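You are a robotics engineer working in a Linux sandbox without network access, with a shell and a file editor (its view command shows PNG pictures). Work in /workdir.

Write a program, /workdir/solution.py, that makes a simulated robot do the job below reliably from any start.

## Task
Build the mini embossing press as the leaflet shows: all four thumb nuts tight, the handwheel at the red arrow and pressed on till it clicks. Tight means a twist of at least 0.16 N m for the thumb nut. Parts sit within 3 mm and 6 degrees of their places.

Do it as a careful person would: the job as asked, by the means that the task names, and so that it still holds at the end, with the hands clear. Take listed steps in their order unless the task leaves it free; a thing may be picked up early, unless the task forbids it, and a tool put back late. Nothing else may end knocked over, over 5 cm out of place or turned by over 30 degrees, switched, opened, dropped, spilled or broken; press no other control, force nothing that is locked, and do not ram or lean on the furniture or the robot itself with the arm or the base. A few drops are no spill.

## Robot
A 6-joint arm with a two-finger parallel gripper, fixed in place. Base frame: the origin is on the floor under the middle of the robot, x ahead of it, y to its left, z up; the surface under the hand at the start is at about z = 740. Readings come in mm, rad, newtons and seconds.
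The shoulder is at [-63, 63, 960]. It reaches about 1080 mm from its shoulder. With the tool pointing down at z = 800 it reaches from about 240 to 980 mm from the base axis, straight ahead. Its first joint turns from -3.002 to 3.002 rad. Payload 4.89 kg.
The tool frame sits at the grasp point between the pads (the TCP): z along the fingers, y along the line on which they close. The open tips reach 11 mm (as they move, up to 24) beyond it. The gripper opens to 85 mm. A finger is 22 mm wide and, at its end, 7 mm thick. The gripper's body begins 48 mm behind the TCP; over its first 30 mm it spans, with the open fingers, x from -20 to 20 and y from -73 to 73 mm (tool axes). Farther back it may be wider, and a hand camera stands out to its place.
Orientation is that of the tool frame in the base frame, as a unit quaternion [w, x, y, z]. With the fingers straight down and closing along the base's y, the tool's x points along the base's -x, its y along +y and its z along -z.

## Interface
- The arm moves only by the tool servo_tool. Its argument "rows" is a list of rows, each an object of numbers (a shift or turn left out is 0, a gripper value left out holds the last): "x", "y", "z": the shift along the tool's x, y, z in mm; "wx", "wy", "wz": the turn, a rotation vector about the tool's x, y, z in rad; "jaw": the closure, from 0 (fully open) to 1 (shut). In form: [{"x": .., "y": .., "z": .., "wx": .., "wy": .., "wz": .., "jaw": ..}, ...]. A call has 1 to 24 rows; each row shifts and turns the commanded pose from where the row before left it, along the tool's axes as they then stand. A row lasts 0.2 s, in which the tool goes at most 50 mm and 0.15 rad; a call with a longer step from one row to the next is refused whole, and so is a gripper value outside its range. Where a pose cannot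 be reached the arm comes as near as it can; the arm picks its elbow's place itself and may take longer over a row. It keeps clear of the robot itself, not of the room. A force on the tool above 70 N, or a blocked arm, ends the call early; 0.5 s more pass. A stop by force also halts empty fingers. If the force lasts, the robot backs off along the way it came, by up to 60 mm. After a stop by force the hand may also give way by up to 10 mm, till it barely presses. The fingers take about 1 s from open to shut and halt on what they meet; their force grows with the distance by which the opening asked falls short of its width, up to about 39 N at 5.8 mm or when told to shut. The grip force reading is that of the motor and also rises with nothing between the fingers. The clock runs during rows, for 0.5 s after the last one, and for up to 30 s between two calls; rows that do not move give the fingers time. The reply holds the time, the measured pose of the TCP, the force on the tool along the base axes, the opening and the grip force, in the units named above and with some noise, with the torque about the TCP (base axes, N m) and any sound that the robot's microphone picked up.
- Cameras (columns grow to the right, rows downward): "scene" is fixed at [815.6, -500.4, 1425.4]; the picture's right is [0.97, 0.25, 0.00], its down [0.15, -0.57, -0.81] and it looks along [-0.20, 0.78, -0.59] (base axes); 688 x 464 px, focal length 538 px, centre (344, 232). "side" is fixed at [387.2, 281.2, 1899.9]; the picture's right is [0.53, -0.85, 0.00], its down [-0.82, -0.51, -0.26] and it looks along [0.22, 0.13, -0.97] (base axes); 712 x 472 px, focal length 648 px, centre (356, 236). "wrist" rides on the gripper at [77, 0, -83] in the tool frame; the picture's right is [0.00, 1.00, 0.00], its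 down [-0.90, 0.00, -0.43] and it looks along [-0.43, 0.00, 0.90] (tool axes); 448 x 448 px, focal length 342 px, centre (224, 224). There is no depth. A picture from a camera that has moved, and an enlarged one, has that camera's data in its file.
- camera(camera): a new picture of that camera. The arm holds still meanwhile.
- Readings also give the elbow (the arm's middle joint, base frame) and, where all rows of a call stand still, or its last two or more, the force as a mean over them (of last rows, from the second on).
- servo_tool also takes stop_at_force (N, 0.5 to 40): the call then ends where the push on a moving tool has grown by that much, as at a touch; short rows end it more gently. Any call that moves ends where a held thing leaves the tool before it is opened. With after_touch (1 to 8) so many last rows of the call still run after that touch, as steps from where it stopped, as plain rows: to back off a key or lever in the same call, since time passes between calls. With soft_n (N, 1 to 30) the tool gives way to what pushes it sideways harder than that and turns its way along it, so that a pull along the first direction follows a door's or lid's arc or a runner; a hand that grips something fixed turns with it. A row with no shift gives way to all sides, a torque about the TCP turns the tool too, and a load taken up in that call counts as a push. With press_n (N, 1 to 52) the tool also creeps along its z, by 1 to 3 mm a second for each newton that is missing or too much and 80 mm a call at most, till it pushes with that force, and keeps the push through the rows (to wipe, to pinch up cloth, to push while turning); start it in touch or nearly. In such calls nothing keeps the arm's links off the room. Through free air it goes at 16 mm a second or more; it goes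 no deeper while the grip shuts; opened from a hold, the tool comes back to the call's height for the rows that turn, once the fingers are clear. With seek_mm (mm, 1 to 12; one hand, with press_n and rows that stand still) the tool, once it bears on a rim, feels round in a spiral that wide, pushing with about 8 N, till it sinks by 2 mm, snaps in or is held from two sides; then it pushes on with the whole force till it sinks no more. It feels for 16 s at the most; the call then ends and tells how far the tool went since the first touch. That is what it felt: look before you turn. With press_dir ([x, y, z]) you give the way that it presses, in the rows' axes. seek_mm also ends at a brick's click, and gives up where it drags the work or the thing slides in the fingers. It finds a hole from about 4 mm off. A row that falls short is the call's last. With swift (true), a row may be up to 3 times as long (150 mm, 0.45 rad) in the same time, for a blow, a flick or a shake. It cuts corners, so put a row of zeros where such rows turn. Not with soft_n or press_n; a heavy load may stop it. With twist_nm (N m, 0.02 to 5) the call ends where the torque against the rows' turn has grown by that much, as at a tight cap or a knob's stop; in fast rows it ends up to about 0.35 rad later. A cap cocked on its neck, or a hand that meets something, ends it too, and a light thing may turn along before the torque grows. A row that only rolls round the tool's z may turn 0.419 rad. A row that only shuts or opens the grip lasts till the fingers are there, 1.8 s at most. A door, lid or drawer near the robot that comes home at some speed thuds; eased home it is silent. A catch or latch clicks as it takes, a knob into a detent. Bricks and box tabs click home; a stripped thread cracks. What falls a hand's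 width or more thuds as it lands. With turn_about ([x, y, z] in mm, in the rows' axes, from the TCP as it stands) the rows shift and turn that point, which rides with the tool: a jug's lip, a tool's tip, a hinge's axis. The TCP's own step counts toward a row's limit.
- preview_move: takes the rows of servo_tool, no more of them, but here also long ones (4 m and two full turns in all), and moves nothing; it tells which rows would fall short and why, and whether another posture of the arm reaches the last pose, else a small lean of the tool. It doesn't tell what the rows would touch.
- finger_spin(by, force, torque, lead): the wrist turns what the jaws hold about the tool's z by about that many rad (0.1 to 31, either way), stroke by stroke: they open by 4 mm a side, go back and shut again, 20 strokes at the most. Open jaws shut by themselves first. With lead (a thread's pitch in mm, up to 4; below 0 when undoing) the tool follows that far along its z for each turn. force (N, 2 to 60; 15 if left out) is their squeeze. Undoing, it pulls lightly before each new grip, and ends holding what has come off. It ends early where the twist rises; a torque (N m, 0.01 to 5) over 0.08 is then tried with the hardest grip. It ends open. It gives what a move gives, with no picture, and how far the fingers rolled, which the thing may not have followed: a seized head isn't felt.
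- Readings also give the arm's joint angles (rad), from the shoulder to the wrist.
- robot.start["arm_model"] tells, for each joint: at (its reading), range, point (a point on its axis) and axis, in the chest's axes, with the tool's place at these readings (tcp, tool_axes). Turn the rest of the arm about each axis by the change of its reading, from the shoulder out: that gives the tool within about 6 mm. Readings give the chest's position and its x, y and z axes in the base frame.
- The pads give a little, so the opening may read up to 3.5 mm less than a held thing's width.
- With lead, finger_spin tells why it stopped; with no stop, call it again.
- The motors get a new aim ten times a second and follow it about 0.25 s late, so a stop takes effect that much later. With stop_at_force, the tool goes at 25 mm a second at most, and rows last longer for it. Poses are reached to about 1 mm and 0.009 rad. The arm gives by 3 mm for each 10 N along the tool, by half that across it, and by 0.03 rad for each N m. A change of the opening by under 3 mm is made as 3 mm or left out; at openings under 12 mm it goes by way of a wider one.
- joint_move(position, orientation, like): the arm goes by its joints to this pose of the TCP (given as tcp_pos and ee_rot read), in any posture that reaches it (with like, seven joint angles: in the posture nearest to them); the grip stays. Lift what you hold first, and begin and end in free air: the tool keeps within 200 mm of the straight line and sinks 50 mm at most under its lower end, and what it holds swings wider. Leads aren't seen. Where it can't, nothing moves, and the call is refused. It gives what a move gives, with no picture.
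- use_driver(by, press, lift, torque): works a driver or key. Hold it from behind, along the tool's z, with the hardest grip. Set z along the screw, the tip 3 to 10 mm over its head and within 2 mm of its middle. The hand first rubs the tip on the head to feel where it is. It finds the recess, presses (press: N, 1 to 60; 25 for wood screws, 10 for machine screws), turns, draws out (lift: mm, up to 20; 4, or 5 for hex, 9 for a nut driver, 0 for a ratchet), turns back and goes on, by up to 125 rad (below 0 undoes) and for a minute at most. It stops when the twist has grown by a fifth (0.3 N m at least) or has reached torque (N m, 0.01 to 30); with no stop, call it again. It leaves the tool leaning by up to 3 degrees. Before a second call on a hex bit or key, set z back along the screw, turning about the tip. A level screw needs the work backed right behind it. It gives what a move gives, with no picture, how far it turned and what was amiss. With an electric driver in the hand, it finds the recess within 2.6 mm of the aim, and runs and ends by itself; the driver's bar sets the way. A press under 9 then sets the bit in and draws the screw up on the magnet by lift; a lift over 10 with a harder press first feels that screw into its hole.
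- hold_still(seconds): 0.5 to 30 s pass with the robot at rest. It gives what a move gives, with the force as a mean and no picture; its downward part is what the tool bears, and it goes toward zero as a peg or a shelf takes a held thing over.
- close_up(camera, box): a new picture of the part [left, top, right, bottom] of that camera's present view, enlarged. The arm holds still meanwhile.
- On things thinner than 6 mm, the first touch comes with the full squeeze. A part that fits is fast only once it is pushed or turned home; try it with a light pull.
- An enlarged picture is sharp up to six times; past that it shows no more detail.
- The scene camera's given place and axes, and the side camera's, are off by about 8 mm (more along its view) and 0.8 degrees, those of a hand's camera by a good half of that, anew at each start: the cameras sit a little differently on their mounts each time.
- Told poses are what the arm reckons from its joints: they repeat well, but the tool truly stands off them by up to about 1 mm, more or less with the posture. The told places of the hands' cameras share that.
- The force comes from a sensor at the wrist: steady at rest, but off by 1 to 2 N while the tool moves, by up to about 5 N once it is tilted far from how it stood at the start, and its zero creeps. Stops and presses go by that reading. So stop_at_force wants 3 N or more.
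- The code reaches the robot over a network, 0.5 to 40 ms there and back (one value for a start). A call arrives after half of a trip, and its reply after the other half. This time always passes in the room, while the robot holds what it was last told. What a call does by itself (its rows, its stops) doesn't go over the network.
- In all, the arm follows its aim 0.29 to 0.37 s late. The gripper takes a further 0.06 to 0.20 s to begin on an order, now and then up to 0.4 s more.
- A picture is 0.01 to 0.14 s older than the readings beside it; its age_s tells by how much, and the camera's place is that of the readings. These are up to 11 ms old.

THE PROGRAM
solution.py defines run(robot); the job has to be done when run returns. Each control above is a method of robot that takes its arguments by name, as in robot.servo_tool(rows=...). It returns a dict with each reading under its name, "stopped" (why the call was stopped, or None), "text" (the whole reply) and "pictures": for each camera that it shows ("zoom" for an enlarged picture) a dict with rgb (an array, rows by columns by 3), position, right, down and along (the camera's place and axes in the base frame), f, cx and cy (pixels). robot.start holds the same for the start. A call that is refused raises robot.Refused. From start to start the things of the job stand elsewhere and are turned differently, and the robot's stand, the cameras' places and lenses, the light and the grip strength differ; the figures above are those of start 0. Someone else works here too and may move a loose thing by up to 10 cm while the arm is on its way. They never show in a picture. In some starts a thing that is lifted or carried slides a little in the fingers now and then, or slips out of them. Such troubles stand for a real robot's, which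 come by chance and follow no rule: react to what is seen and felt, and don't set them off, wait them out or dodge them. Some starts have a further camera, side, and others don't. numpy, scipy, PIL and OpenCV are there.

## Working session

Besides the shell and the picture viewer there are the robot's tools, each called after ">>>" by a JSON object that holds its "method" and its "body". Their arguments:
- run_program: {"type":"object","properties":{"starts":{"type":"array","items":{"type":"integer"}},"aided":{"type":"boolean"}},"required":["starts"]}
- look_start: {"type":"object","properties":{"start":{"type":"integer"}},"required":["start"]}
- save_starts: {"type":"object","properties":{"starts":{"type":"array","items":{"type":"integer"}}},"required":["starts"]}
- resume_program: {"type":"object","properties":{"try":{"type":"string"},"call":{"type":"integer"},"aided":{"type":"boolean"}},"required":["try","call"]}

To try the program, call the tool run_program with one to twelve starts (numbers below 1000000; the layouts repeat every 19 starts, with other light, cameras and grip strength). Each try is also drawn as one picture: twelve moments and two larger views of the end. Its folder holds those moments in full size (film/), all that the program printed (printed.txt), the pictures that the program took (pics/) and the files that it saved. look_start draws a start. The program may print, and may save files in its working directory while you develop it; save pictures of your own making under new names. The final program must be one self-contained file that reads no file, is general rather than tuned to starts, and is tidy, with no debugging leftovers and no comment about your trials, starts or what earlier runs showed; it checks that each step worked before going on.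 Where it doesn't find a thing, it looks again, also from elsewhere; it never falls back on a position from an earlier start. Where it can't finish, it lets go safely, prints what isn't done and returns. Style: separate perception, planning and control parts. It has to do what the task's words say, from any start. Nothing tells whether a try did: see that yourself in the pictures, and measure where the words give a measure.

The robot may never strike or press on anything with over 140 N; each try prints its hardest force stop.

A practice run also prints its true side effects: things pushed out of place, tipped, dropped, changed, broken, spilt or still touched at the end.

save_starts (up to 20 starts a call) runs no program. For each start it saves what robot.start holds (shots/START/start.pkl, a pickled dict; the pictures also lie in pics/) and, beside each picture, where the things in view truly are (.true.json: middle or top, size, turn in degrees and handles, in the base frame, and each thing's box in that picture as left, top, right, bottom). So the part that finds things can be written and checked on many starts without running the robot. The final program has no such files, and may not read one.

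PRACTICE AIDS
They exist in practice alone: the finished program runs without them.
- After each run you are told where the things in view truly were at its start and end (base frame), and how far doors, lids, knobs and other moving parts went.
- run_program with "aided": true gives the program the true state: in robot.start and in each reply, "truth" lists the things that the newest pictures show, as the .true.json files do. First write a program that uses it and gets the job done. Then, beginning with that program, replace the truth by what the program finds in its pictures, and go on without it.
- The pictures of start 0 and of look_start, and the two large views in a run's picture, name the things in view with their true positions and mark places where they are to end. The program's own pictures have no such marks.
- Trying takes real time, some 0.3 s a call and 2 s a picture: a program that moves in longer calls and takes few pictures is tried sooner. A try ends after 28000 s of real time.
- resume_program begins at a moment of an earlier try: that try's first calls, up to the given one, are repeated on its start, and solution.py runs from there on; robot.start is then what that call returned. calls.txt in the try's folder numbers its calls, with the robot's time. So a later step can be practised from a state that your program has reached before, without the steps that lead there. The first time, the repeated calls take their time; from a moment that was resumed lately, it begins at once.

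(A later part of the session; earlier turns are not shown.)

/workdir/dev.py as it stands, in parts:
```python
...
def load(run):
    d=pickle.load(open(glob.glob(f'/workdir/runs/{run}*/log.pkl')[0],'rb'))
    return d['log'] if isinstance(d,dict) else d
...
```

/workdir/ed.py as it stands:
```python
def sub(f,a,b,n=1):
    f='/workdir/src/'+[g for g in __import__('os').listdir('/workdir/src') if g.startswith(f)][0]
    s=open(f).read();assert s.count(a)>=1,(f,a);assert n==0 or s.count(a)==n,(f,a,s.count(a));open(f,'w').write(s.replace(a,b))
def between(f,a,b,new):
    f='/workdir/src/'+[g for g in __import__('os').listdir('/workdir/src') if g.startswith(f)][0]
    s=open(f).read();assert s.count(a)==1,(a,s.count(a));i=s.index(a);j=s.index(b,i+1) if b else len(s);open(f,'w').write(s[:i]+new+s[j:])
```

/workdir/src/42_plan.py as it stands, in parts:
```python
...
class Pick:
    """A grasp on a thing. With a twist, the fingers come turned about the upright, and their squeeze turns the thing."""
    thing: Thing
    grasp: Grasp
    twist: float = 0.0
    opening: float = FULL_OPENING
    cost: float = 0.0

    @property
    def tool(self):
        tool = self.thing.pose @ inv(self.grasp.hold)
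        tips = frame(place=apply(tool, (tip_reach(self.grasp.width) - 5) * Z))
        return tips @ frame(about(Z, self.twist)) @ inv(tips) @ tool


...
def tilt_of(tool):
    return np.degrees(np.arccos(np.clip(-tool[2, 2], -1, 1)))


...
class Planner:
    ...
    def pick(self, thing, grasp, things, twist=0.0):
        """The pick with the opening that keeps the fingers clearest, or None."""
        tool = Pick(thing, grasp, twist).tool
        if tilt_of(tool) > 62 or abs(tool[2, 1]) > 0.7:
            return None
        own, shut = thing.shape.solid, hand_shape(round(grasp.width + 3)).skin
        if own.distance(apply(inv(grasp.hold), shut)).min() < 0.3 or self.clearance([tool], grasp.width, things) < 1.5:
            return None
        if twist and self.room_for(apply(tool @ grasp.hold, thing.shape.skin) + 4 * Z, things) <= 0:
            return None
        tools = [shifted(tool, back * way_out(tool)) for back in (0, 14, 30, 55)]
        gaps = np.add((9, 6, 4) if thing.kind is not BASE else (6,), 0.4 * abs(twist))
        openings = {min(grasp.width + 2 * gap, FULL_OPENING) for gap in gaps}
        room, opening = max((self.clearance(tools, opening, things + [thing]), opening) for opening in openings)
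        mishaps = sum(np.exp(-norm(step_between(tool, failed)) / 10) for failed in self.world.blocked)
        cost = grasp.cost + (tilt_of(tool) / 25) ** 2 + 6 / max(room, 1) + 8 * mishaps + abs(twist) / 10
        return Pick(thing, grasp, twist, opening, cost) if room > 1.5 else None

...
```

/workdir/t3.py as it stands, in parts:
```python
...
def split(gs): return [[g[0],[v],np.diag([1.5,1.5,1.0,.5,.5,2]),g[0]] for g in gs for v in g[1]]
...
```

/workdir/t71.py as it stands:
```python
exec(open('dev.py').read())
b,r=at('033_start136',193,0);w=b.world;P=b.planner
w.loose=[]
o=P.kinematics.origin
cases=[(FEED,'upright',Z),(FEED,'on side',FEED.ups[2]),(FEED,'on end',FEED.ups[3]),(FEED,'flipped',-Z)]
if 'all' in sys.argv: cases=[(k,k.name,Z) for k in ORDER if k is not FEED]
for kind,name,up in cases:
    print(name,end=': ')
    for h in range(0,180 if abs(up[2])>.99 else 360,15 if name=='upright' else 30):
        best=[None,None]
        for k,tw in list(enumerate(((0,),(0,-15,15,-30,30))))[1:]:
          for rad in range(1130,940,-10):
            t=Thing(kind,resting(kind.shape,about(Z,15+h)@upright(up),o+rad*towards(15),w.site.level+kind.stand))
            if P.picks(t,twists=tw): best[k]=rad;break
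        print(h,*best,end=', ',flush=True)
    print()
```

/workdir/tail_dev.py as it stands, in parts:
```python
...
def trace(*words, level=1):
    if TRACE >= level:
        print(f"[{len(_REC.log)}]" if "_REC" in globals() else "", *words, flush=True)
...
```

>>> {"method": "run_program", "body": {"starts": [129,136]}}

```text
start 129: the program ran to its end; ended at 2304 s after 898 calls; force stops 0; side effects: none; picture: runs/035_start129/film.png
truly, at the start (base frame, mm): press base middle [688.0, 474.0, 801.0], turned -42.0 degrees; foot bearing middle [401.0, 492.0, 765.0], turned -10.0 degrees; foot bearing middle [569.0, 554.0, 765.0], turned 12.0 degrees; double bearing middle [436.0, 561.0, 765.0], turned 48.0 degrees; double bearing middle [474.0, 629.0, 765.0], turned 154.0 degrees; bearing cap middle [321.0, 457.0, 755.0], turned -167.0 degrees; bearing cap middle [470.0, 750.0, 749.0], turned 45.0 degrees; long drive roller middle [736.0, 65.0, 763.0], turned 49.0 degrees; short idle roller middle [762.0, 118.0, 763.0], turned 49.0 degrees; feed table middle [794.0, 333.0, 779.0], turned -46.0 degrees; feed table middle [980.0, 249.0, 776.0], turned 58.0 degrees; handle plate middle [774.0, 222.0, 776.0], turned -45.0 degrees; thumb nut middle [274.0, 560.0, 755.0], turned 177.0 degrees; thumb nut middle [338.0, 607.0, 755.0], turned -135.0 degrees; thumb nut middle [383.0, 652.0, 755.0], turned -135.0 degrees; thumb nut middle [428.0, 697.0, 755.0], turned -135.0 degrees
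truly, at the end (base frame, mm): press base middle [688.0, 474.0, 801.0], turned -122.0 degrees; foot bearing middle [652.0, 418.0, 773.0], turned 58.0 degrees; foot bearing middle [724.0, 530.0, 773.0], turned -122.0 degrees; double bearing middle [653.0, 418.0, 807.0], turned 58.0 degrees; double bearing middle [724.0, 530.0, 807.0], turned -122.0 degrees; bearing cap middle [724.0, 529.0, 833.0], turned 57.0 degrees; bearing cap middle [652.0, 418.0, 833.0], turned 57.0 degrees; long drive roller middle [681.0, 462.0, 789.0], turned 148.0 degrees; short idle roller middle [688.0, 474.0, 823.0], turned 147.0 degrees; feed table middle [650.0, 498.0, 787.0], turned 58.0 degrees; feed table middle [726.0, 450.0, 787.0], turned 57.0 degrees; handle plate middle [688.0, 473.0, 860.0], turned -123.0 degrees; thumb nut middle [675.0, 404.0, 856.0], turned 20.0 degrees; thumb nut middle [746.0, 515.0, 856.0], turned -55.0 degrees; thumb nut middle [630.0, 433.0, 856.0], turned -98.0 degrees; thumb nut middle [700.0, 544.0, 856.0], turned -70.0 degrees
Setback: the foot bearing is not where it was.
Setback: the feed table is not between the pads.
Setback: the feed table is not between the pads.
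Setback: the part slipped out of the fingers.
Setback: the part slipped out of the fingers.
Setback: the short idle roller is not between the pads.
Setback: the thumb nut is not where it was.
The press is built.
real s 2081 cpu 273 calls 898 pictures 272

start 136: the program ran to its end; ended at 2110 s after 833 calls; force stops 0; side effects: none; picture: runs/035_start136/film.png
truly, at the start (base frame, mm): press base middle [571.0, 442.0, 801.0], turned 27.0 degrees; foot bearing middle [397.0, 486.0, 765.0], turned 147.0 degrees; foot bearing middle [505.0, 594.0, 757.0], turned -130.0 degrees; double bearing middle [242.0, 370.0, 749.0], turned -118.0 degrees; double bearing middle [412.0, 670.0, 762.0], turned 125.0 degrees; bearing cap middle [323.0, 484.0, 757.0], turned -31.0 degrees; bearing cap middle [322.0, 636.0, 757.0], turned -151.0 degrees; long drive roller middle [620.0, 41.0, 763.0], turned 45.0 degrees; short idle roller middle [650.0, 92.0, 763.0], turned 45.0 degrees; feed table middle [736.0, 265.0, 779.0], turned -45.0 degrees; feed table middle [1001.0, 309.0, 771.0], turned -119.0 degrees; handle plate middle [673.0, 173.0, 776.0], turned -45.0 degrees; thumb nut middle [158.0, 494.0, 755.0], turned 34.0 degrees; thumb nut middle [246.0, 560.0, 755.0], turned -159.0 degrees; thumb nut middle [277.0, 617.0, 755.0], turned -135.0 degrees; thumb nut middle [347.0, 695.0, 755.0], turned 82.0 degrees
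truly, at the end (base frame, mm): press base middle [570.0, 441.0, 801.0], turned -43.0 degrees; foot bearing middle [521.0, 487.0, 773.0], turned 137.0 degrees; foot bearing middle [618.0, 396.0, 773.0], turned -43.0 degrees; double bearing middle [618.0, 396.0, 807.0], turned 137.0 degrees; double bearing middle [521.0, 487.0, 807.0], turned 137.0 degrees; bearing cap middle [617.0, 396.0, 833.0], turned 137.0 degrees; bearing cap middle [521.0, 486.0, 833.0], turned 136.0 degrees; long drive roller middle [579.0, 432.0, 789.0], turned -133.0 degrees; short idle roller middle [569.0, 441.0, 823.0], turned 47.0 degrees; feed table middle [539.0, 408.0, 787.0], turned -44.0 degrees; feed table middle [601.0, 474.0, 787.0], turned -43.0 degrees; handle plate middle [570.0, 441.0, 860.0], turned 137.0 degrees; thumb nut middle [599.0, 376.0, 856.0], turned 81.0 degrees; thumb nut middle [540.0, 506.0, 856.0], turned 133.0 degrees; thumb nut middle [636.0, 416.0, 856.0], turned -78.0 degrees; thumb nut middle [503.0, 467.0, 856.0], turned -95.0 degrees
Setback: the feed table is not between the pads.
Setback: the feed table is not between the pads.
Setback: the feed table does not sit as it should.
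Setback: the fingers met something on the way to the short idle roller.
The press is built.
real s 1956 cpu 224 calls 833 pictures 246
```

```bash
cd /workdir && for r in 035_start129 035_start136; do echo == $r; grep -n -A9 "TWIST" runs/$r/trace.txt | grep -v SNAP | cut -c1-170 | head -90; done
```

```text
== 035_start129
9:[69] TWIST (15, 17.75, np.float64(47.75))
10-[69] foot bearing [569. 555. 765.] [-0.  0.  1.] tilt 0 w 17.75 48 cost 12.0 put [284. 724. 758.]
11-[72]   recheck [ 0.1 -0.1  0.5  0.4  0.1 -0.1] 0.82
12-[74]   recheck [ 0.  -0.2  0.1 -0.3 -0.1 -0.1] 0.82
13-[75]   width 18.1 of 17.75
14-[78]   hold [-0.77 -0.1  -0.77 -0.28 -0.14  0.17] 0.87
15-[83]   hold [-0.08  0.01  2.63  0.12 -0.09 -0.07] 0.9
16-[85]    stop: stopped in row 11: the force on the tool changed by as much as was asked; the commanded pose now lies on the row's line, as far along as the tool got [28
18-[93] foot bearing [401. 492. 765.] [ 0.   -0.01  1.  ] tilt 0 w 17.75 36 cost 1.8 fit [66.  0. 33.]
--
36:[139] TWIST (-30, 17.75, np.float64(59.75))
37-[139] foot bearing [283. 724. 757.] [0. 0. 1.] tilt 0 w 17.75 60 cost 13.5 put [116. 696. 758.]
38-[142]   recheck [ 0.1 -0.3  0.7  0.3 -0.1 -0.1] 0.79
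39-[144]   recheck [-0.3 -0.   0.4 -0.   0.1 -0. ] 0.85
40-[145]   width 18.1 of 17.75
41-[148]   hold [ 0.01 -0.2   0.9   0.35 -0.08  0.38] 0.9
42-[150]   hold [ 0.09  0.04 -0.13 -0.14  0.07 -0.03] 0.92
43-[152]    stop: stopped in row 11: the force on the tool changed by as much as was asked; the commanded pose now lies on the row's line, as far along as the tool got [1
45-[161] foot bearing [116. 696. 757.] [ 0. -0.  1.] tilt 0 w 17.75 36 cost 1.9 fit [-66.   0.  33.]
--
71:[223] TWIST (-30, 51.9, 85.2)
72-[223] feed table [793. 334. 779.] [-0.  0.  1.] tilt 0 w 51.9 85 cost 14.1 put [256. 752. 741.]
73-[226]   recheck [-0.   0.   0.2  0.1  0.   0.1] 0.88
74-[228]   recheck [ 0.  -0.1 -0.1 -0.3  0.3 -0.1] 0.82
75-[229]   width 55.6 of 51.9
76-Setback: the feed table is not between the pads.
77-[231] sought; missing []
79-[235] feed table [794. 333. 779.] [-0.  0.  1.] tilt 0 w 51.9 70 cost 1.7 fit [  0. -45.  16.]
80-[238]   recheck [ 0.6 -0.2  0.1 -0.2 -0.1 -0. ] 0.86
--
95:[263] TWIST (-15, 51.9, np.float64(81.9))
96-[263] feed table [980. 250. 777.] [-0.16  0.02  0.99] tilt 21 w 51.9 82 cost 14.3 put [256. 752. 741.]
97-[267]   recheck [-0.3 -0.6  0.6 -0.5  0.5  0.2] 0.94
98-[269]   recheck [-0.   0.4 -0.3  0.4  0.2 -0.1] 0.94
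99-[270]   width 55.6 of 51.9
100-Setback: the feed table is not between the pads.
101-[272] sought; missing []
103-[276] feed table [980. 249. 777.] [-0.17  0.01  0.99] tilt 20 w 51.9 70 cost 12.7 put [256. 752. 741.]
104-[280]   recheck [-0.3  0.2 -0.4 -0.2  0.4 -0. ] 0.74
--
138:[387] TWIST (30, 17.75, np.float64(59.75))
139-[387] double bearing [474. 630. 765.] [ 0. -0.  1.] tilt 0 w 17.75 60 cost 13.5 put [284. 724. 758.]
140-[390]   recheck [0.1 0.  0.2 0.  0.2 0.1] 0.89
141-[392]   recheck [-0.1 -0.4  0.1 -0.1  0.  -0. ] 0.87
142-[393]   width 18.1 of 17.75
143-[395]    stop: stopped in row 5: the held thing left the tool; the commanded pose is now the measured one [473.4 630.1 833.5] [ 0.6 -0.2 -0.1] 0.0
144-Setback: the part slipped out of the fingers.
145-[402] sought; missing []
146-[409]     relocate 1077 [ 0.2  1.4 -2.9  4.  -0.1 -1.7] 0.5
147-[409]   table long 3 [ 0.1  1.1 -2.6  2.7 -1.7 -1.8] 1.7 0.51
--
163:[442] TWIST (-15, 17.75, np.float64(47.75))
164-[442] double bearing [470. 629. 766.] [0. 0. 1.] tilt 0 w 17.75 48 cost 12.0 put [284. 724. 758.]
165-[445]   recheck [ 0.2 -0.2 -0.1  0.1 -0.1 -0.1] 0.86
166-[447]   recheck [ 0.1  0.2  0.1 -0.1  0.1 -0. ] 0.8
167-[448]   width 18.1 of 17.75
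168-[451]   hold [ 0.22 -0.14  0.64  0.31  0.46  0.41] 0.85
169-[453]   hold [-0.17  0.01  0.27 -0.19 -0.17  0.  ] 0.85
170-[455]    stop: stopped in row 11: the force on the tool changed by as much as was asked; the commanded pose now lies on the row's line, as far along as the tool got [
172-[463] double bearing [284. 724. 757.] [0.01 0.   1.  ] tilt 1 w 17.75 36 cost 1.3 fit [-66.   0.  67.]
--
185:[490] TWIST (-30, 30, np.float64(72.0))
186-[490] short idle roller [762. 119. 764.] [0. 0. 1.] tilt 12 w 30 72 cost 14.0 put [592. 276. 756.]
187-[493]   recheck [-0.3  0.4  0.2  0.  -0.   0. ] 0.74
188-[495]   recheck [ 0.2 -0.3 -0.1  0.   0.   0. ] 0.71
189-[496]   width 44.0 of 30
190-Setback: the short idle roller is not between the pads.
191-[498] sought; missing []
193-[503] short idle roller [762. 119. 763.] [0. 0. 1.] tilt 12 w 30 48 cost 1.1 fit [ 0.  0. 84.]
194-[506]   recheck [-0.1 -0.4  0.3  0.   0.  -0. ] 0.8
--
267:[671] TWIST (-15, 15.6, np.float64(45.6))
268-[671] handle plate [773. 222. 778.] [ 0.   -0.01  1.  ] tilt 1 w 15.6 46 cost 12.0 put [564. 304. 741.]
269-[674]   recheck [ 0.5  0.  -0.8 -0.3  0.2  0. ] 0.91
270-[676]   recheck [ 0.  -0.2 -0.   0.1 -0.1  0. ] 0.87
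271-[677]   width 15.9 of 15.6
272-[680]   hold [-0.91 -0.07  0.7  -0.61  0.18  0.36] 0.88
273-[685]   hold [-0.14  0.    0.26  0.01  0.06 -0.08] 0.8
274-[687]    stop: stopped in row 11: the force on the tool changed by as much as was asked; the commanded pose now lies on the row's line, as far along as the tool got [
276-[695] handle plate [563. 305. 759.] [ 0. -0.  1.] tilt 0 w 15.6 34 cost 0.8 fit [  0.   0. 102.]
== 035_start136
9:[72] TWIST (-15, 17.75, np.float64(47.75))
10-[72] foot bearing [504. 594. 756.] [0. 0. 1.] tilt 0 w 17.75 48 cost 12.0 put [424. 332. 756.]
11-[75]   recheck [ 0.1 -0.1  0.2  0.3  0.1 -0. ] 0.76
12-[77]   recheck [ 0.  -0.   0.2 -0.2  0.2 -0.1] 0.78
13-[78]   width 18.0 of 17.75
14-[81]   hold [ 0.66 -0.24 -0.    0.26  0.69 -0.09] 0.9
15-[86]   hold [-0.    0.    0.01 -0.1  -0.06  0.03] 0.87
16-[88]    stop: stopped in row 10: the force on the tool changed by as much as was asked; the commanded pose now lies on the row's line, as far along as the tool got [42
18-[96] foot bearing [396. 486. 764.] [0. 0. 1.] tilt 0 w 17.75 36 cost 1.7 fit [-66.   0.  33.]
--
30:[125] TWIST (30, 17.75, np.float64(59.75))
31-[125] foot bearing [424. 332. 756.] [ 0.01 -0.    1.  ] tilt 0 w 17.75 60 cost 13.5 put [480. 192. 756.]
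32-[128]   recheck [ 0.2 -0.   0.2 -0.4 -0.3 -0.1] 0.79
33-[130]   recheck [-0.1  0.   0.   0.1  0.2  0.1] 0.85
34-[131]   width 18.0 of 17.75
35-[134]   hold [ 0.93 -0.17  0.3  -0.25  0.2  -0.2 ] 0.87
36-[136]   hold [-0.08 -0.01  0.06 -0.05  0.22  0.01] 0.91
37-[138]    stop: stopped in row 10: the force on the tool changed by as much as was asked; the commanded pose now lies on the row's line, as far along as the tool got [4
39-[146] foot bearing [480. 193. 756.] [-0.  0.  1.] tilt 0 w 17.75 36 cost 1.7 fit [66.  0. 33.]
--
65:[208] TWIST (-30, 51.9, 85.2)
66-[208] feed table [735. 266. 778.] [-0.    0.01  1.  ] tilt 0 w 51.9 85 cost 14.1 put [480. 276. 739.]
67-[211]   recheck [ 0.3 -0.   0.3  0.3 -0.2  0. ] 0.89
68-[213]   recheck [-0.4 -0.3  0.2 -0.2  0.4  0.1] 0.85
69-[214]   width 57.5 of 51.9
70-Setback: the feed table is not between the pads.
71-[216] sought; missing []
73-[220] feed table [735. 267. 778.] [ 0.   -0.02  1.  ] tilt 1 w 51.9 70 cost 1.8 fit [  0. -45.  16.]
74-[224]   recheck [-0.5 -0.5 -0.3 -0.7  0.8 -0.1] 0.89
--
85:[248] TWIST (-15, 51.9, np.float64(81.9))
86-[248] feed table [1001.  310.  769.] [0.   0.01 1.  ] tilt 30 w 51.9 82 cost 15.0 put [816. 388. 739.]
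87-[251]   recheck [-0.3 -0.5  0.4 -0.4 -0.1 -0.1] 0.94
88-[253]   recheck [ 0.6  0.  -0.3  0.2 -0.3 -0. ] 0.96
89-[254]   width 56.5 of 51.9
90-Setback: the feed table is not between the pads.
91-[256] sought; missing []
93-[261] feed table [1001.  310.  769.] [0. 0. 1.] tilt 15 w 6 24 cost 7.3 fit [ 0. 45. 16.]
94-[265]   recheck [ 0.4 -0.1  0.5 -0.1  0.1  0. ] 0.91
--
135:[387] TWIST (30, 17.75, np.float64(59.75))
136-[387] double bearing [412. 670. 761.] [-0.02  0.13  0.99] tilt 7 w 17.75 60 cost 13.7 put [228. 752. 756.]
137-[390]   recheck [ 0.  -0.  -0.1 -0.  -0.  -0.1] 0.86
138-[392]   recheck [ 0.3 -0.2  0.   0.2 -0.   0. ] 0.85
139-[393]   width 18.5 of 17.75
140-[396]   hold [-2.84 -0.01  0.16 -1.61 -0.18 -0.51] 0.88
141-[399]   hold [-0.13  0.04  0.13 -0.18  0.11 -0.02] 0.89
142-[401]    stop: stopped in row 11: the force on the tool changed by as much as was asked; the commanded pose now lies on the row's line, as far along as the tool got [
144-[409] double bearing [241. 370. 748.] [ 1.  0. -0.] tilt 30 w 75.7 85 cost 20.5 put [424. 332. 756.]
--
164:[459] TWIST (-15, 17.75, np.float64(47.75))
165-[459] double bearing [228. 752. 756.] [0.01 0.   1.  ] tilt 0 w 17.75 48 cost 12.0 put [ 88. 696. 756.]
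166-[462]   recheck [-0.2  0.  -0.3  0.3  0.4 -0. ] 0.77
167-[464]   recheck [-0.2  0.1 -0.1 -0.  -0.2  0. ] 0.75
168-[465]   width 18.0 of 17.75
169-[468]   hold [-0.15 -0.25  0.2   0.63  0.34  0.12] 0.9
170-[470]   hold [-0.17 -0.07  0.2   0.07  0.18 -0.01] 0.89
171-[472]    stop: stopped in row 11: the force on the tool changed by as much as was asked; the commanded pose now lies on the row's line, as far along as the tool got [
173-[480] double bearing [ 87. 696. 756.] [0. 0. 1.] tilt 0 w 17.75 36 cost 1.2 fit [-66.   0.  67.]
--
186:[509] TWIST (30, 30, np.float64(72.0))
187-[509] short idle roller [649.  92. 762.] [0. 0. 1.] tilt 12 w 30 72 cost 15.9 put [480. 276. 754.]
188-[512]   recheck [-0.   0.1  0.1  0.   0.   0.1] 0.84
189-[513]    stop: stopped in row 14: the force on the tool changed by as much as was asked; the commanded pose now lies on the row's line, as far along as the tool got [
190-Setback: the fingers met something on the way to the short idle roller.
191-[514] sought; missing []
193-[519] short idle roller [649.  93. 762.] [-0.  0.  1.] tilt 12 w 30 42 cost 1.7 fit [ 0.  0. 84.]
194-[522]   recheck [-0.1 -0.6  0.3  0.   0.  -0. ] 0.81
195-[524]   recheck [ 0.7  0.1  0.3 -0.  -0.  -0. ] 0.79
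--
234:[606] TWIST (15, 15.6, np.float64(45.6))
235-[606] handle plate [672. 172. 776.] [0. 0. 1.] tilt 0 w 15.6 46 cost 12.0 put [480. 276. 739.]
236-[610]   recheck [ 0.1 -0.1  0.1  0.1 -0.1  0. ] 0.97
237-[612]   recheck [ 0.1 -0.  -0.1 -0.1  0.2  0. ] 0.93
238-[613]   width 16.0 of 15.6
239-[616]   hold [ 0.41 -0.31  1.03  0.    0.1  -0.31] 0.93
240-[621]   hold [-0.06  0.    0.17  0.35 -0.06  0.05] 0.9
241-[623]    stop: stopped in row 11: the force on the tool changed by as much as was asked; the commanded pose now lies on the row's line, as far along as the tool got [
243-[631] handle plate [480. 276. 757.] [0. 0. 1.] tilt 0 w 15.6 34 cost 0.9 fit [  0.   0. 102.]
```

```bash
cd /workdir && cat > e5.py <<'EOF'
from ed import *
sub('42','''        if tilt_of(tool) > 62 or abs(tool[2, 1]) > 0.7:
            return None
        own, shut''','''        if tilt_of(tool) > 62 or abs(tool[2, 1]) > 0.7 or twist and grasp.width > 20:
            return None
        own, shut''')
sub('42','''"""A grasp on a thing. With a twist, the fingers come turned about the upright, and their squeeze turns the thing."""''','''"""A grasp on a thing. With a twist the fingers come turned about the upright; their squeeze turns a thin thing."""''')
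EOF
python e5.py; timeout 550 python t71.py; sed -n 95,135p runs/035_start129/trace.txt | cut -c1-170;  sed -n 85,134p runs/035_start136/trace.txt | cut -c1-170
```

```text
upright: 0 None 1120, 15 None 1110, 30 None 1110, 45 None 1130, 60 None 1130, 75 None 1120, 90 None 1110, 105 None 1120, 120 None 1130, 135 None 1130, 150 None 1120, 165 None 1110, 
on side: 0 None 1050, 30 None 1030, 60 None 1050, 90 None 1070, 120 None 1050, 150 None 1030, 180 None 1030, 210 None 1110, 240 None 1130, 270 None 1110, 300 None 1130, 330 None 1120, 
on end: 0 None 1100, 30 None 1080, 60 None 1000, 90 None None, 120 None 990, 150 None 1060, 180 None 1090, 210 None 1060, 240 None 1000, 270 None None, 300 None 990, 330 None 1070, 
flipped: 0 None 1110, 30 None 1090, 60 None 1040, 90 None 1060, 120 None 1050, 150 None 1070, 
[263] TWIST (-15, 51.9, np.float64(81.9))
[263] feed table [980. 250. 777.] [-0.16  0.02  0.99] tilt 21 w 51.9 82 cost 14.3 put [256. 752. 741.]
[267]   recheck [-0.3 -0.6  0.6 -0.5  0.5  0.2] 0.94
[269]   recheck [-0.   0.4 -0.3  0.4  0.2 -0.1] 0.94
[270]   width 55.6 of 51.9
Setback: the feed table is not between the pads.
[272] sought; missing []
[272] SNAP
[276] feed table [980. 249. 777.] [-0.17  0.01  0.99] tilt 20 w 51.9 70 cost 12.7 put [256. 752. 741.]
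[280]   recheck [-0.3  0.2 -0.4 -0.2  0.4 -0. ] 0.74
[282]   recheck [ 0.2  0.1  0.4  0.2 -0.2  0. ] 0.79
[283]   width 52.1 of 51.9
[286]   hold [-0.39  0.    0.91  0.07 -0.05  0.45] 0.73
[291]   hold [-0.09  0.03  0.21 -0.02  0.01 -0.02] 0.68
[293]    stop: stopped in row 10: the force on the tool changed by as much as was asked; the commanded pose now lies on the row's line, as far along as the tool got [246.
[296] SNAP
[301] feed table [255. 752. 771.] [-0.    0.01  1.  ] tilt 1 w 51.9 70 cost 1.7 fit [ 0. 45. 16.]
[305]   recheck [-0.3 -0.4 -0.2 -0.2  0.3 -0.1] 0.89
[307]   recheck [ 0.6 -0.  -0.1  0.  -0.7  0.1] 0.92
[308]   width 52.1 of 51.9
[311]   hold [ 0.92  0.16  0.59 -0.43  0.77  0.05] 0.93
[318]    stop: stopped in row 6: the held thing left the tool; the commanded pose is now the measured one [711.3 470.7 938.5] [ 0.8 -0.2 -0.1] 13.2
Setback: the part slipped out of the fingers.
[353]   astray feed table [(array([647., 509., 835.]), array([0.  , 0.01, 1.  ]), np.False_)]
[353] sought; missing []
[359]     relocate 1031 [ 0.9  0.3 -0.7 -0.3 -0.7 -0.4] 0.6
[359]   table long 3 [ 0.9  0.3 -0.7  0.1 -0.1 -0.4] -0.5 0.6
[359]   table feed 3 [ 0.  -0.1 -0.4 -0.1  0.   0.5] -0.3 0.79
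[359] SNAP
[363]   astray feed table [(array([647., 510., 836.]), array([ 0.01, -0.  ,  1.  ]), np.False_)]
[363] feed table [647. 510. 836.] [ 0.01 -0.    1.  ] tilt 0 w 51.9 70 cost 1.7 fit [ 0. 45. 16.]
[366]   recheck [ 0.2 -0.5 -0.4 -0.7 -0.1 -0. ] 0.82
[368]   recheck [-0.   0.5  0.1  0.8  0.2 -0.1] 0.86
[369]   width 52.1 of 51.9
[372]   hold [ 0.79  0.01  0.13 -0.28  0.75 -0.18] 0.83
[374]   hold [ 0.01  0.21  0.16 -0.12  0.09  0.05] 0.87
[374]   base 972 [ 0.01 -0.   -0.18  0.01  0.   -0.02] 0.76
[377]   hold [ 0.3   0.04 -0.06  0.02  0.2   0.01] 0.87
[377]   base 613 [ 0.11 -0.26 -0.01  0.01 -0.01  0.07] 0.65
[378]   slide short 0.3 force [ 0.6  0.5 -0.2] off [-0.2  0.3  6.3  0.  -0.2  0. ]
[382]   sits [-0.4 -0.  -0.1 -0.1  0.1 -0.2] 0.92 base [0.2 0.2 0.2 0. ]
[248] TWIST (-15, 51.9, np.float64(81.9))
[248] feed table [1001.  310.  769.] [0.   0.01 1.  ] tilt 30 w 51.9 82 cost 15.0 put [816. 388. 739.]
[251]   recheck [-0.3 -0.5  0.4 -0.4 -0.1 -0.1] 0.94
[253]   recheck [ 0.6  0.  -0.3  0.2 -0.3 -0. ] 0.96
[254]   width 56.5 of 51.9
Setback: the feed table is not between the pads.
[256] sought; missing []
[256] SNAP
[261] feed table [1001.  310.  769.] [0. 0. 1.] tilt 15 w 6 24 cost 7.3 fit [ 0. 45. 16.]
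[265]   recheck [ 0.4 -0.1  0.5 -0.1  0.1  0. ] 0.91
[267]   recheck [-0.2 -0.1  0.   0.1  0.2 -0.1] 0.87
[268]   width 6.0 of 6
[271]   hold [-1.11  0.29  2.3  -0.67 -0.55 -0.11] 0.87
[276]   hold [-1.28 -0.22 -0.77  0.49 -2.64  0.27] 0.76
[276]   base 1210 [-0.3  -0.15  0.02 -0.02  0.03  0.02] 0.73
[279]   hold [-1.6   0.08 -0.08 -0.09 -2.16 -0.06] 0.89
[279]   base 770 [ 0.39  0.15 -0.03  0.02 -0.    0.08] 0.72
[281]   hold [-0.47 -0.   -0.01  0.12 -0.59  0.05] 0.91
[281]   base 769 [ 0.07  0.14  0.02  0.02  0.02 -0.01] 0.73
[282]   slide short 2.4 force [0.3 0.8 2.6] off [ 0.3  0.3  8.4 -0.  -0.3 -0.2]
[286]     relocate 324 [-5.1 -6.2 -2.8  3.8 -2.6 -6.4] 0.23
[286]   sits [ 0.6 -8.  -2.8  4.6  0.7 -6.4] 0.23 base [ 0.1  0.1  0.1 -0.1]
[293]     relocate 1152 [ 2.9 -0.3  0.8  2.7 -3.   0.2] 0.06
[293]   sits [ 0.2 -0.7  1.5 -0.1  0.3  0.1] 0.08 base [-0.2 -0.2 -0.  -0.1]
Setback: the feed table does not sit as it should.
[328]   astray feed table [(array([627., 504., 774.]), array([ 0.  ,  0.94, -0.35]), np.False_)]
[328] sought; missing []
[328] SNAP
[334]   astray feed table [(array([627., 504., 774.]), array([ 0.  ,  0.93, -0.36]), np.False_)]
[334] feed table [627. 504. 774.] [ 0.    0.93 -0.36] tilt 21 w 70 85 cost 16.0 put [430. 285. 751.]
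[338]   recheck [ 0.1 -0.1 -0.7  0.3 -0.5 -0. ] 0.73
[340]   recheck [ 0.1 -0.   0.8 -0.7  0.4 -0. ] 0.87
[341]   width 70.0 of 70
[344]   hold [ 0.24 -0.22  0.21  0.19  0.52 -0.06] 0.83
[348]   hold [-0.05 -0.14  0.57 -0.2  -1.09 -0.14] 0.93
[350]    stop: stopped in row 11: the force on the tool changed by as much as was asked; the commanded pose now lies on the row's line, as far along as the tool got [442.
[353] SNAP
[358] feed table [451. 304. 760.] [0.01 0.95 0.32] tilt 46 w 6 24 cost 20.3 fit [ 0. 45. 16.]
[361]   recheck [-0.   0.   0.7 -0.4  0.1 -0.1] 0.78
[363]   recheck [ 0.2  0.   0.2  0.2 -0.   0. ] 0.78
[364]   width 6.0 of 6
[367]   hold [ 0.09  0.27  1.44 -0.34  0.02 -0.06] 0.83
[374]   hold [-0.01  0.57  0.04 -0.79 -0.71 -0.14] 0.79
[374]   base 1620 [ 0.03 -0.02  0.08  0.02  0.02  0.03] 0.72
[377]   hold [ 0.3   0.14 -0.21  0.08 -0.    0.02] 0.76
[377]   base 769 [ 0.17 -0.07  0.15  0.02  0.03 -0.01] 0.68
[378]   slide short -0.2 force [ 1.3  1.5 -0.5] off [ 0.3  0.1  5.8 -0.2 -0.   0. ]
[382]   sits [-0.   0.1  0.1 -0.3  0.6 -0.2] 0.8 base [ 0.2  0.1 -0.1 -0.1]
[382] == feed table done at 721.0
[382] SNAP
```

```bash
cd /workdir && cat t39.py; python t39.py 035_136:271 035_136:276 035_136:279 035_136:281 035_136:286 035_136:293; sed -n 280,288p runs/035_start136/calls.txt | cut -c1-300; python - <<'EOF'
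import pickle,numpy as np
d=pickle.load(open('/workdir/runs/035_start136/log.pkl','rb'))['log']
for i in range(279,286):
    n,k,r=d[i]; print(i,n,len(k.get('rows',[])),{a:b for a,b in k.items() if a!='rows'},r.get('tcp_pos'),r.get('wrist_force'),r.get('wrist_torque'),r.get('width'),r['stopped'],[l for l in r['text'].splitlines() if 'heard' in l])
EOF
```

```text
from dev import *
ims=[];last=None
for a in sys.argv[1:]:
    if ':' in a: run,a=a.split(':');run=run if 'start' in run else run.replace('_','_start')
    i=int(a)
    if run!=last: b,r=at(run,max(i,60));last=run
    k=next(k for k in range(i-1,len(r.log)) if r.log[k][0] in('camera','close_up'))
    im=bgr(r.views(b.eyes.calibration,[k])[k]);im=cv2.resize(im,(448,448));cv2.putText(im,run[-3:]+':'+str(k+1),(4,20),0,0.7,(0,255,255),2);ims.append(im)
while len(ims)%3: ims.append(ims[0]*0)
cv2.imwrite('v/a.png',np.vstack([np.hstack(ims[i:i+3]) for i in range(0,len(ims),3)]))
280 514.9 s servo_tool
281 514.9 s camera
282 519.0 s servo_tool
283 520.8 s servo_tool
284 522.1 s servo_tool
285 523.6 s servo_tool
286 523.6 s camera
287 525.8 s servo_tool
288 527.5 s servo_tool
279 servo_tool 3 {'stop_at_force': 8} [577.8, 524.6, 862.7] [0.2, -0.1, -1.0] [0.04, 0.06, 0.01] 6.0 None []
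280 camera 0 {'camera': 'wrist'} None None None None None []
281 servo_tool 16 {'stop_at_force': 6} [578.7, 525.6, 847.0] [0.2, 0.7, 2.5] [-0.09, 0.09, -0.01] 6.0 None []
282 servo_tool 1 {} [578.7, 524.6, 844.9] [0.5, -0.3, -0.5] [0.02, 0.1, 0.0] 12.8 None []
283 servo_tool 3 {} [578.6, 525.5, 861.0] [0.4, -0.1, -1.1] [-0.03, 0.1, 0.0] 12.8 None []
284 servo_tool 4 {} [578.1, 524.8, 901.2] [0.4, -0.2, -0.8] [0.0, 0.09, -0.01] 12.8 None []
285 camera 0 {'camera': 'wrist'} None None None None None []
```

View /workdir/v/a.png

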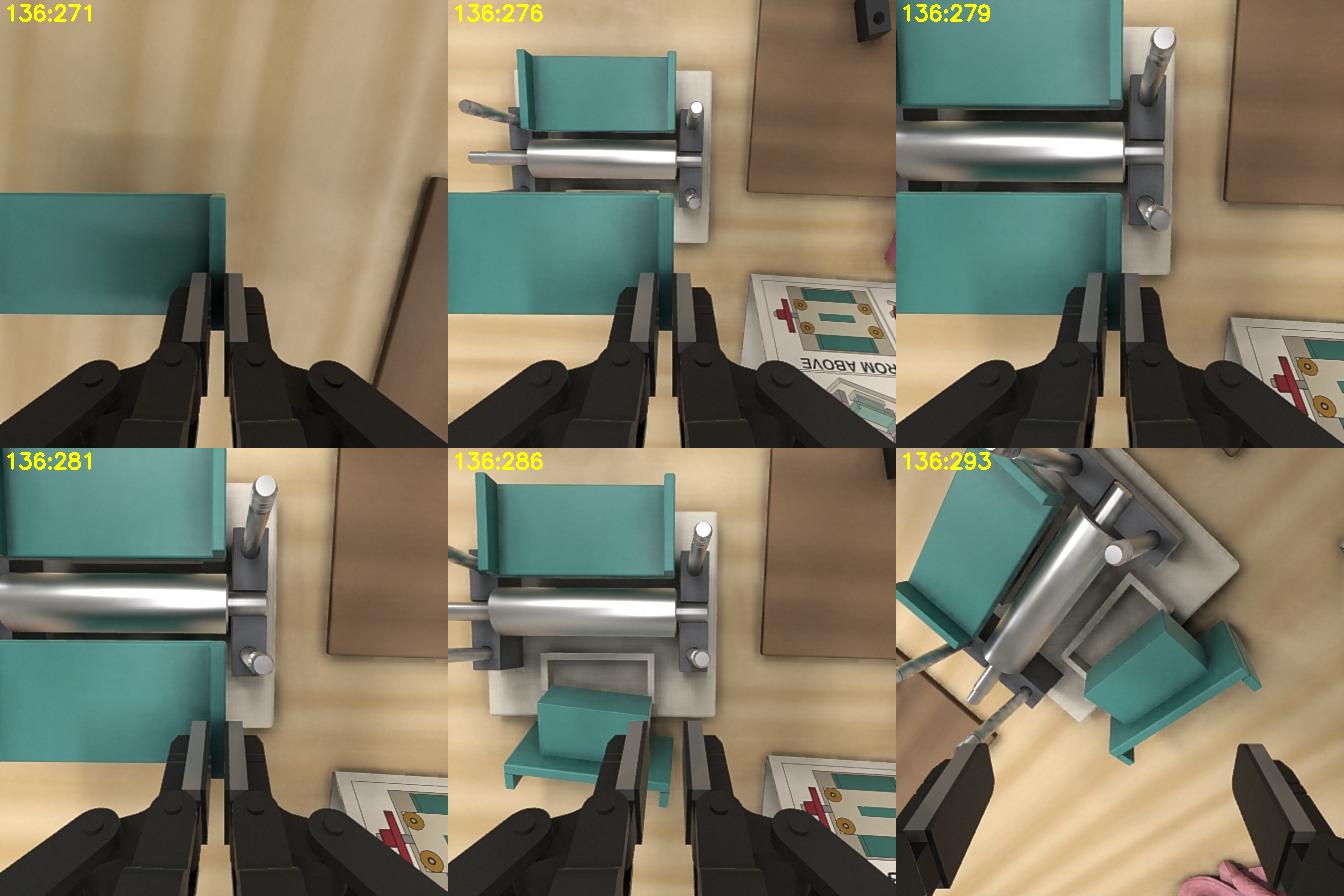

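```bash
cd /workdir && cat > t72.py <<'EOF'
import glob,re,collections
rows=collections.defaultdict(list)
for f in sorted(glob.glob('runs/0[23]*/trace.txt')):
    cur=None;sl=[]
    for l in open(f):
        m=re.match(r'\[\d+\] ([a-z ]+) \[.* w ([\d.]+) .* fit ',l)
        if m: cur=(m[1],m[2]);sl=[]
        m=re.match(r'\[(\d+)\]   slide short ([-\d.]+) force \[(.*?)\]',l)
        if m and cur: sl.append((float(m[2]),float(m[3].split()[2]),m[1]))
        if cur and sl and ('SNAP' in l or 'Setback' in l or '==' in l):
            rows[cur[0]].append((sl,cur[1],'Setback' in l and l.strip()[9:],f[5:-10]));cur=None
for k,v in rows.items():
    print(k,len(v),'first-slide short hist',sorted(collections.Counter(min(4,round(r[0][0][0]*2)/2) for r in v).items()))
    for r in v:
        if (k=='feed table' and (r[0][-1][0]>0.9 or len(r[0])>1)) or r[2]: print('    ',r)
EOF
python t72.py | cut -c1-260
```

```text
foot bearing 91 first-slide short hist [(-0.5, 11), (0.0, 42), (0.5, 13), (4, 25)]
     ([(3.9, 0.9, '134'), (3.8, 0.9, '136'), (3.5, 0.5, '138'), (3.9, 1.0, '140'), (3.6, 1.8, '142')], '17.75', 'the foot bearing does not go on.', '026_start36')
long drive roller 43 first-slide short hist [(-1.0, 1), (-0.5, 3), (0.0, 11), (0.5, 18), (1.0, 8), (4, 2)]
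feed table 89 first-slide short hist [(-0.5, 5), (0.0, 12), (0.5, 22), (1.0, 28), (1.5, 3), (2.5, 2), (3.0, 3), (3.5, 1), (4, 13)]
     ([(2.9, 0.0, '240'), (-4.1, 2.4, '241')], '6', False, '024_start22')
     ([(4.8, 0.9, '225'), (-2.1, 3.7, '226')], '6', False, '024_start23')
     ([(2.8, 3.6, '195'), (-6.8, 3.3, '196')], '6', False, '025_start19')
     ([(1.2, -0.3, '214')], '51.9', False, '025_start24')
     ([(4.2, 0.3, '238'), (-6.2, 2.7, '239')], '51.9', False, '025_start28')
     ([(1.0, 0.5, '148')], '51.9', False, '025_start29')
     ([(1.1, -0.2, '172')], '51.9', False, '026_start25')
     ([(4.9, 0.6, '194'), (-6.2, 3.7, '195')], '51.9', False, '026_start26')
     ([(1.0, 0.2, '168')], '51.9', False, '026_start30')
     ([(1.0, -0.2, '175')], '51.9', False, '026_start33')
     ([(1.2, 0.8, '202')], '6', False, '026_start33')
     ([(4.6, 0.1, '174'), (-6.2, 3.8, '175')], '51.9', False, '026_start34')
     ([(1.0, 0.2, '169')], '51.9', False, '027_start102')
     ([(4.5, -0.4, '198'), (-6.2, 2.1, '199')], '6', False, '027_start102')
     ([(6.1, 1.0, '260'), (2.0, 10.9, '262')], '6', 'the feed table does not sit as it should.', '027_start103')
     ([(3.8, 0.3, '349'), (-6.3, 3.6, '350')], '6', False, '027_start103')
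     ([(1.2, -0.4, '218')], '6', False, '027_start105')
     ([(2.5, 0.1, '218')], '6', False, '027_start36')
     ([(1.2, -0.4, '232')], '51.9', False, '029_start112')
     ([(1.0, 0.5, '282')], '51.9', False, '029_start112')
     ([(3.4, 1.1, '275'), (-11.6, 4.5, '276')], '6', False, '029_start114')
     ([(1.4, 0.9, '290')], '51.9', False, '029_start115')
     ([(1.0, 0.6, '301')], '51.9', False, '029_start116')
     ([(1.3, 2.1, '235')], '51.9', False, '029_start117')
     ([(1.2, -0.2, '185')], '51.9', False, '029_start119')
     ([(4.5, 1.3, '334'), (-6.5, 5.0, '335')], '6', False, '030_start122')
     ([(4.4, 0.4, '281'), (-2.3, 3.6, '282')], '6', False, '030_start123')
     ([(1.2, -0.4, '180')], '51.9', False, '030_start124')
     ([(4.6, 0.1, '227'), (-6.1, 3.2, '228')], '51.9', False, '030_start124')
     ([(7.1, -0.6, '230'), (-5.3, 1.5, '231')], '6', False, '030_start125')
     ([(4.0, -1.0, '339'), (-5.9, 4.2, '340')], '51.9', False, '031_start120')
     ([(1.3, -0.9, '189')], '51.9', False, '033_start136')
     ([(3.0, 0.7, '219'), (-9.4, 3.3, '220')], '6', 'the feed table does not sit as it should.', '033_start136')
     ([(3.8, 5.2, '253'), (-6.6, 2.1, '254')], '51.9', False, '035_start129')
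     ([(1.1, -0.8, '238')], '51.9', False, '035_start136')
     ([(2.4, 2.6, '282')], '6', 'the feed table does not sit as it should.', '035_start136')
double bearing 84 first-slide short hist [(-0.5, 15), (0.0, 29), (0.5, 14), (2.0, 1), (4, 25)]
short idle roller 41 first-slide short hist [(-1.0, 1), (-0.5, 8), (0.0, 18), (0.5, 7), (1.0, 5), (1.5, 1), (2.5, 1)]
bearing cap 85 first-slide short hist [(-1.5, 3), (-1.0, 17), (-0.5, 18), (0.0, 3), (1.5, 1), (4, 43)]
     ([(11.8, 0.5, '478'), (11.9, 0.3, '481'), (11.6, 0.4, '484'), (12.1, 0.1, '487'), (11.7, 0.2, '490')], '75.7', 'the bearing cap does not go on.', '029_start117')
     ([(11.5, 0.7, '530'), (11.6, -0.1, '533'), (11.5, 0.2, '536'), (11.8, -0.1, '539'), (11.6, 0.7, '542')], '75.7', 'the bearing cap does not go on.', '029_start117')
     ([(11.6, 0.9, '583'), (11.9, 0.4, '586'), (11.6, 0.9, '589'), (11.9, 0.4, '592'), (11.5, 0.3, '595')], '75.7', 'the bearing cap does not go on.', '029_start117')
handle plate 42 first-slide short hist [(-1.0, 1), (-0.5, 14), (0.0, 9), (4, 18)]
     ([(5.7, 0.4, '446'), (-0.9, 4.3, '448')], '15.6', 'the handle plate does not sit as it should.', '024_start22')
     ([(19.8, 0.3, '528'), (19.9, 0.6, '531'), (19.9, 0.6, '534'), (19.8, 1.0, '537'), (19.7, 1.3, '540')], '15.6', 'the handle plate does not go on.', '027_start105')
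     ([(19.5, 1.2, '580'), (19.2, 1.1, '583'), (19.3, 1.4, '586'), (19.0, 2.7, '589'), (19.0, 2.3, '592')], '15.6', 'the handle plate does not go on.', '027_start105')
     ([(19.5, 1.2, '630'), (19.0, 2.3, '633'), (18.6, 1.4, '636'), (19.1, 1.7, '639'), (18.4, 1.9, '642')], '15.6', 'the handle plate does not go on.', '027_start105')
thumb nut 150 first-slide short hist [(-0.5, 6), (0.0, 54), (0.5, 57), (1.0, 31), (1.5, 2)]
handwheel 37 first-slide short hist [(-2.5, 1), (-2.0, 7), (-1.5, 9), (-1.0, 2), (-0.5, 2), (0.5, 1), (2.5, 1), (3.0, 1), (4, 13)]
```

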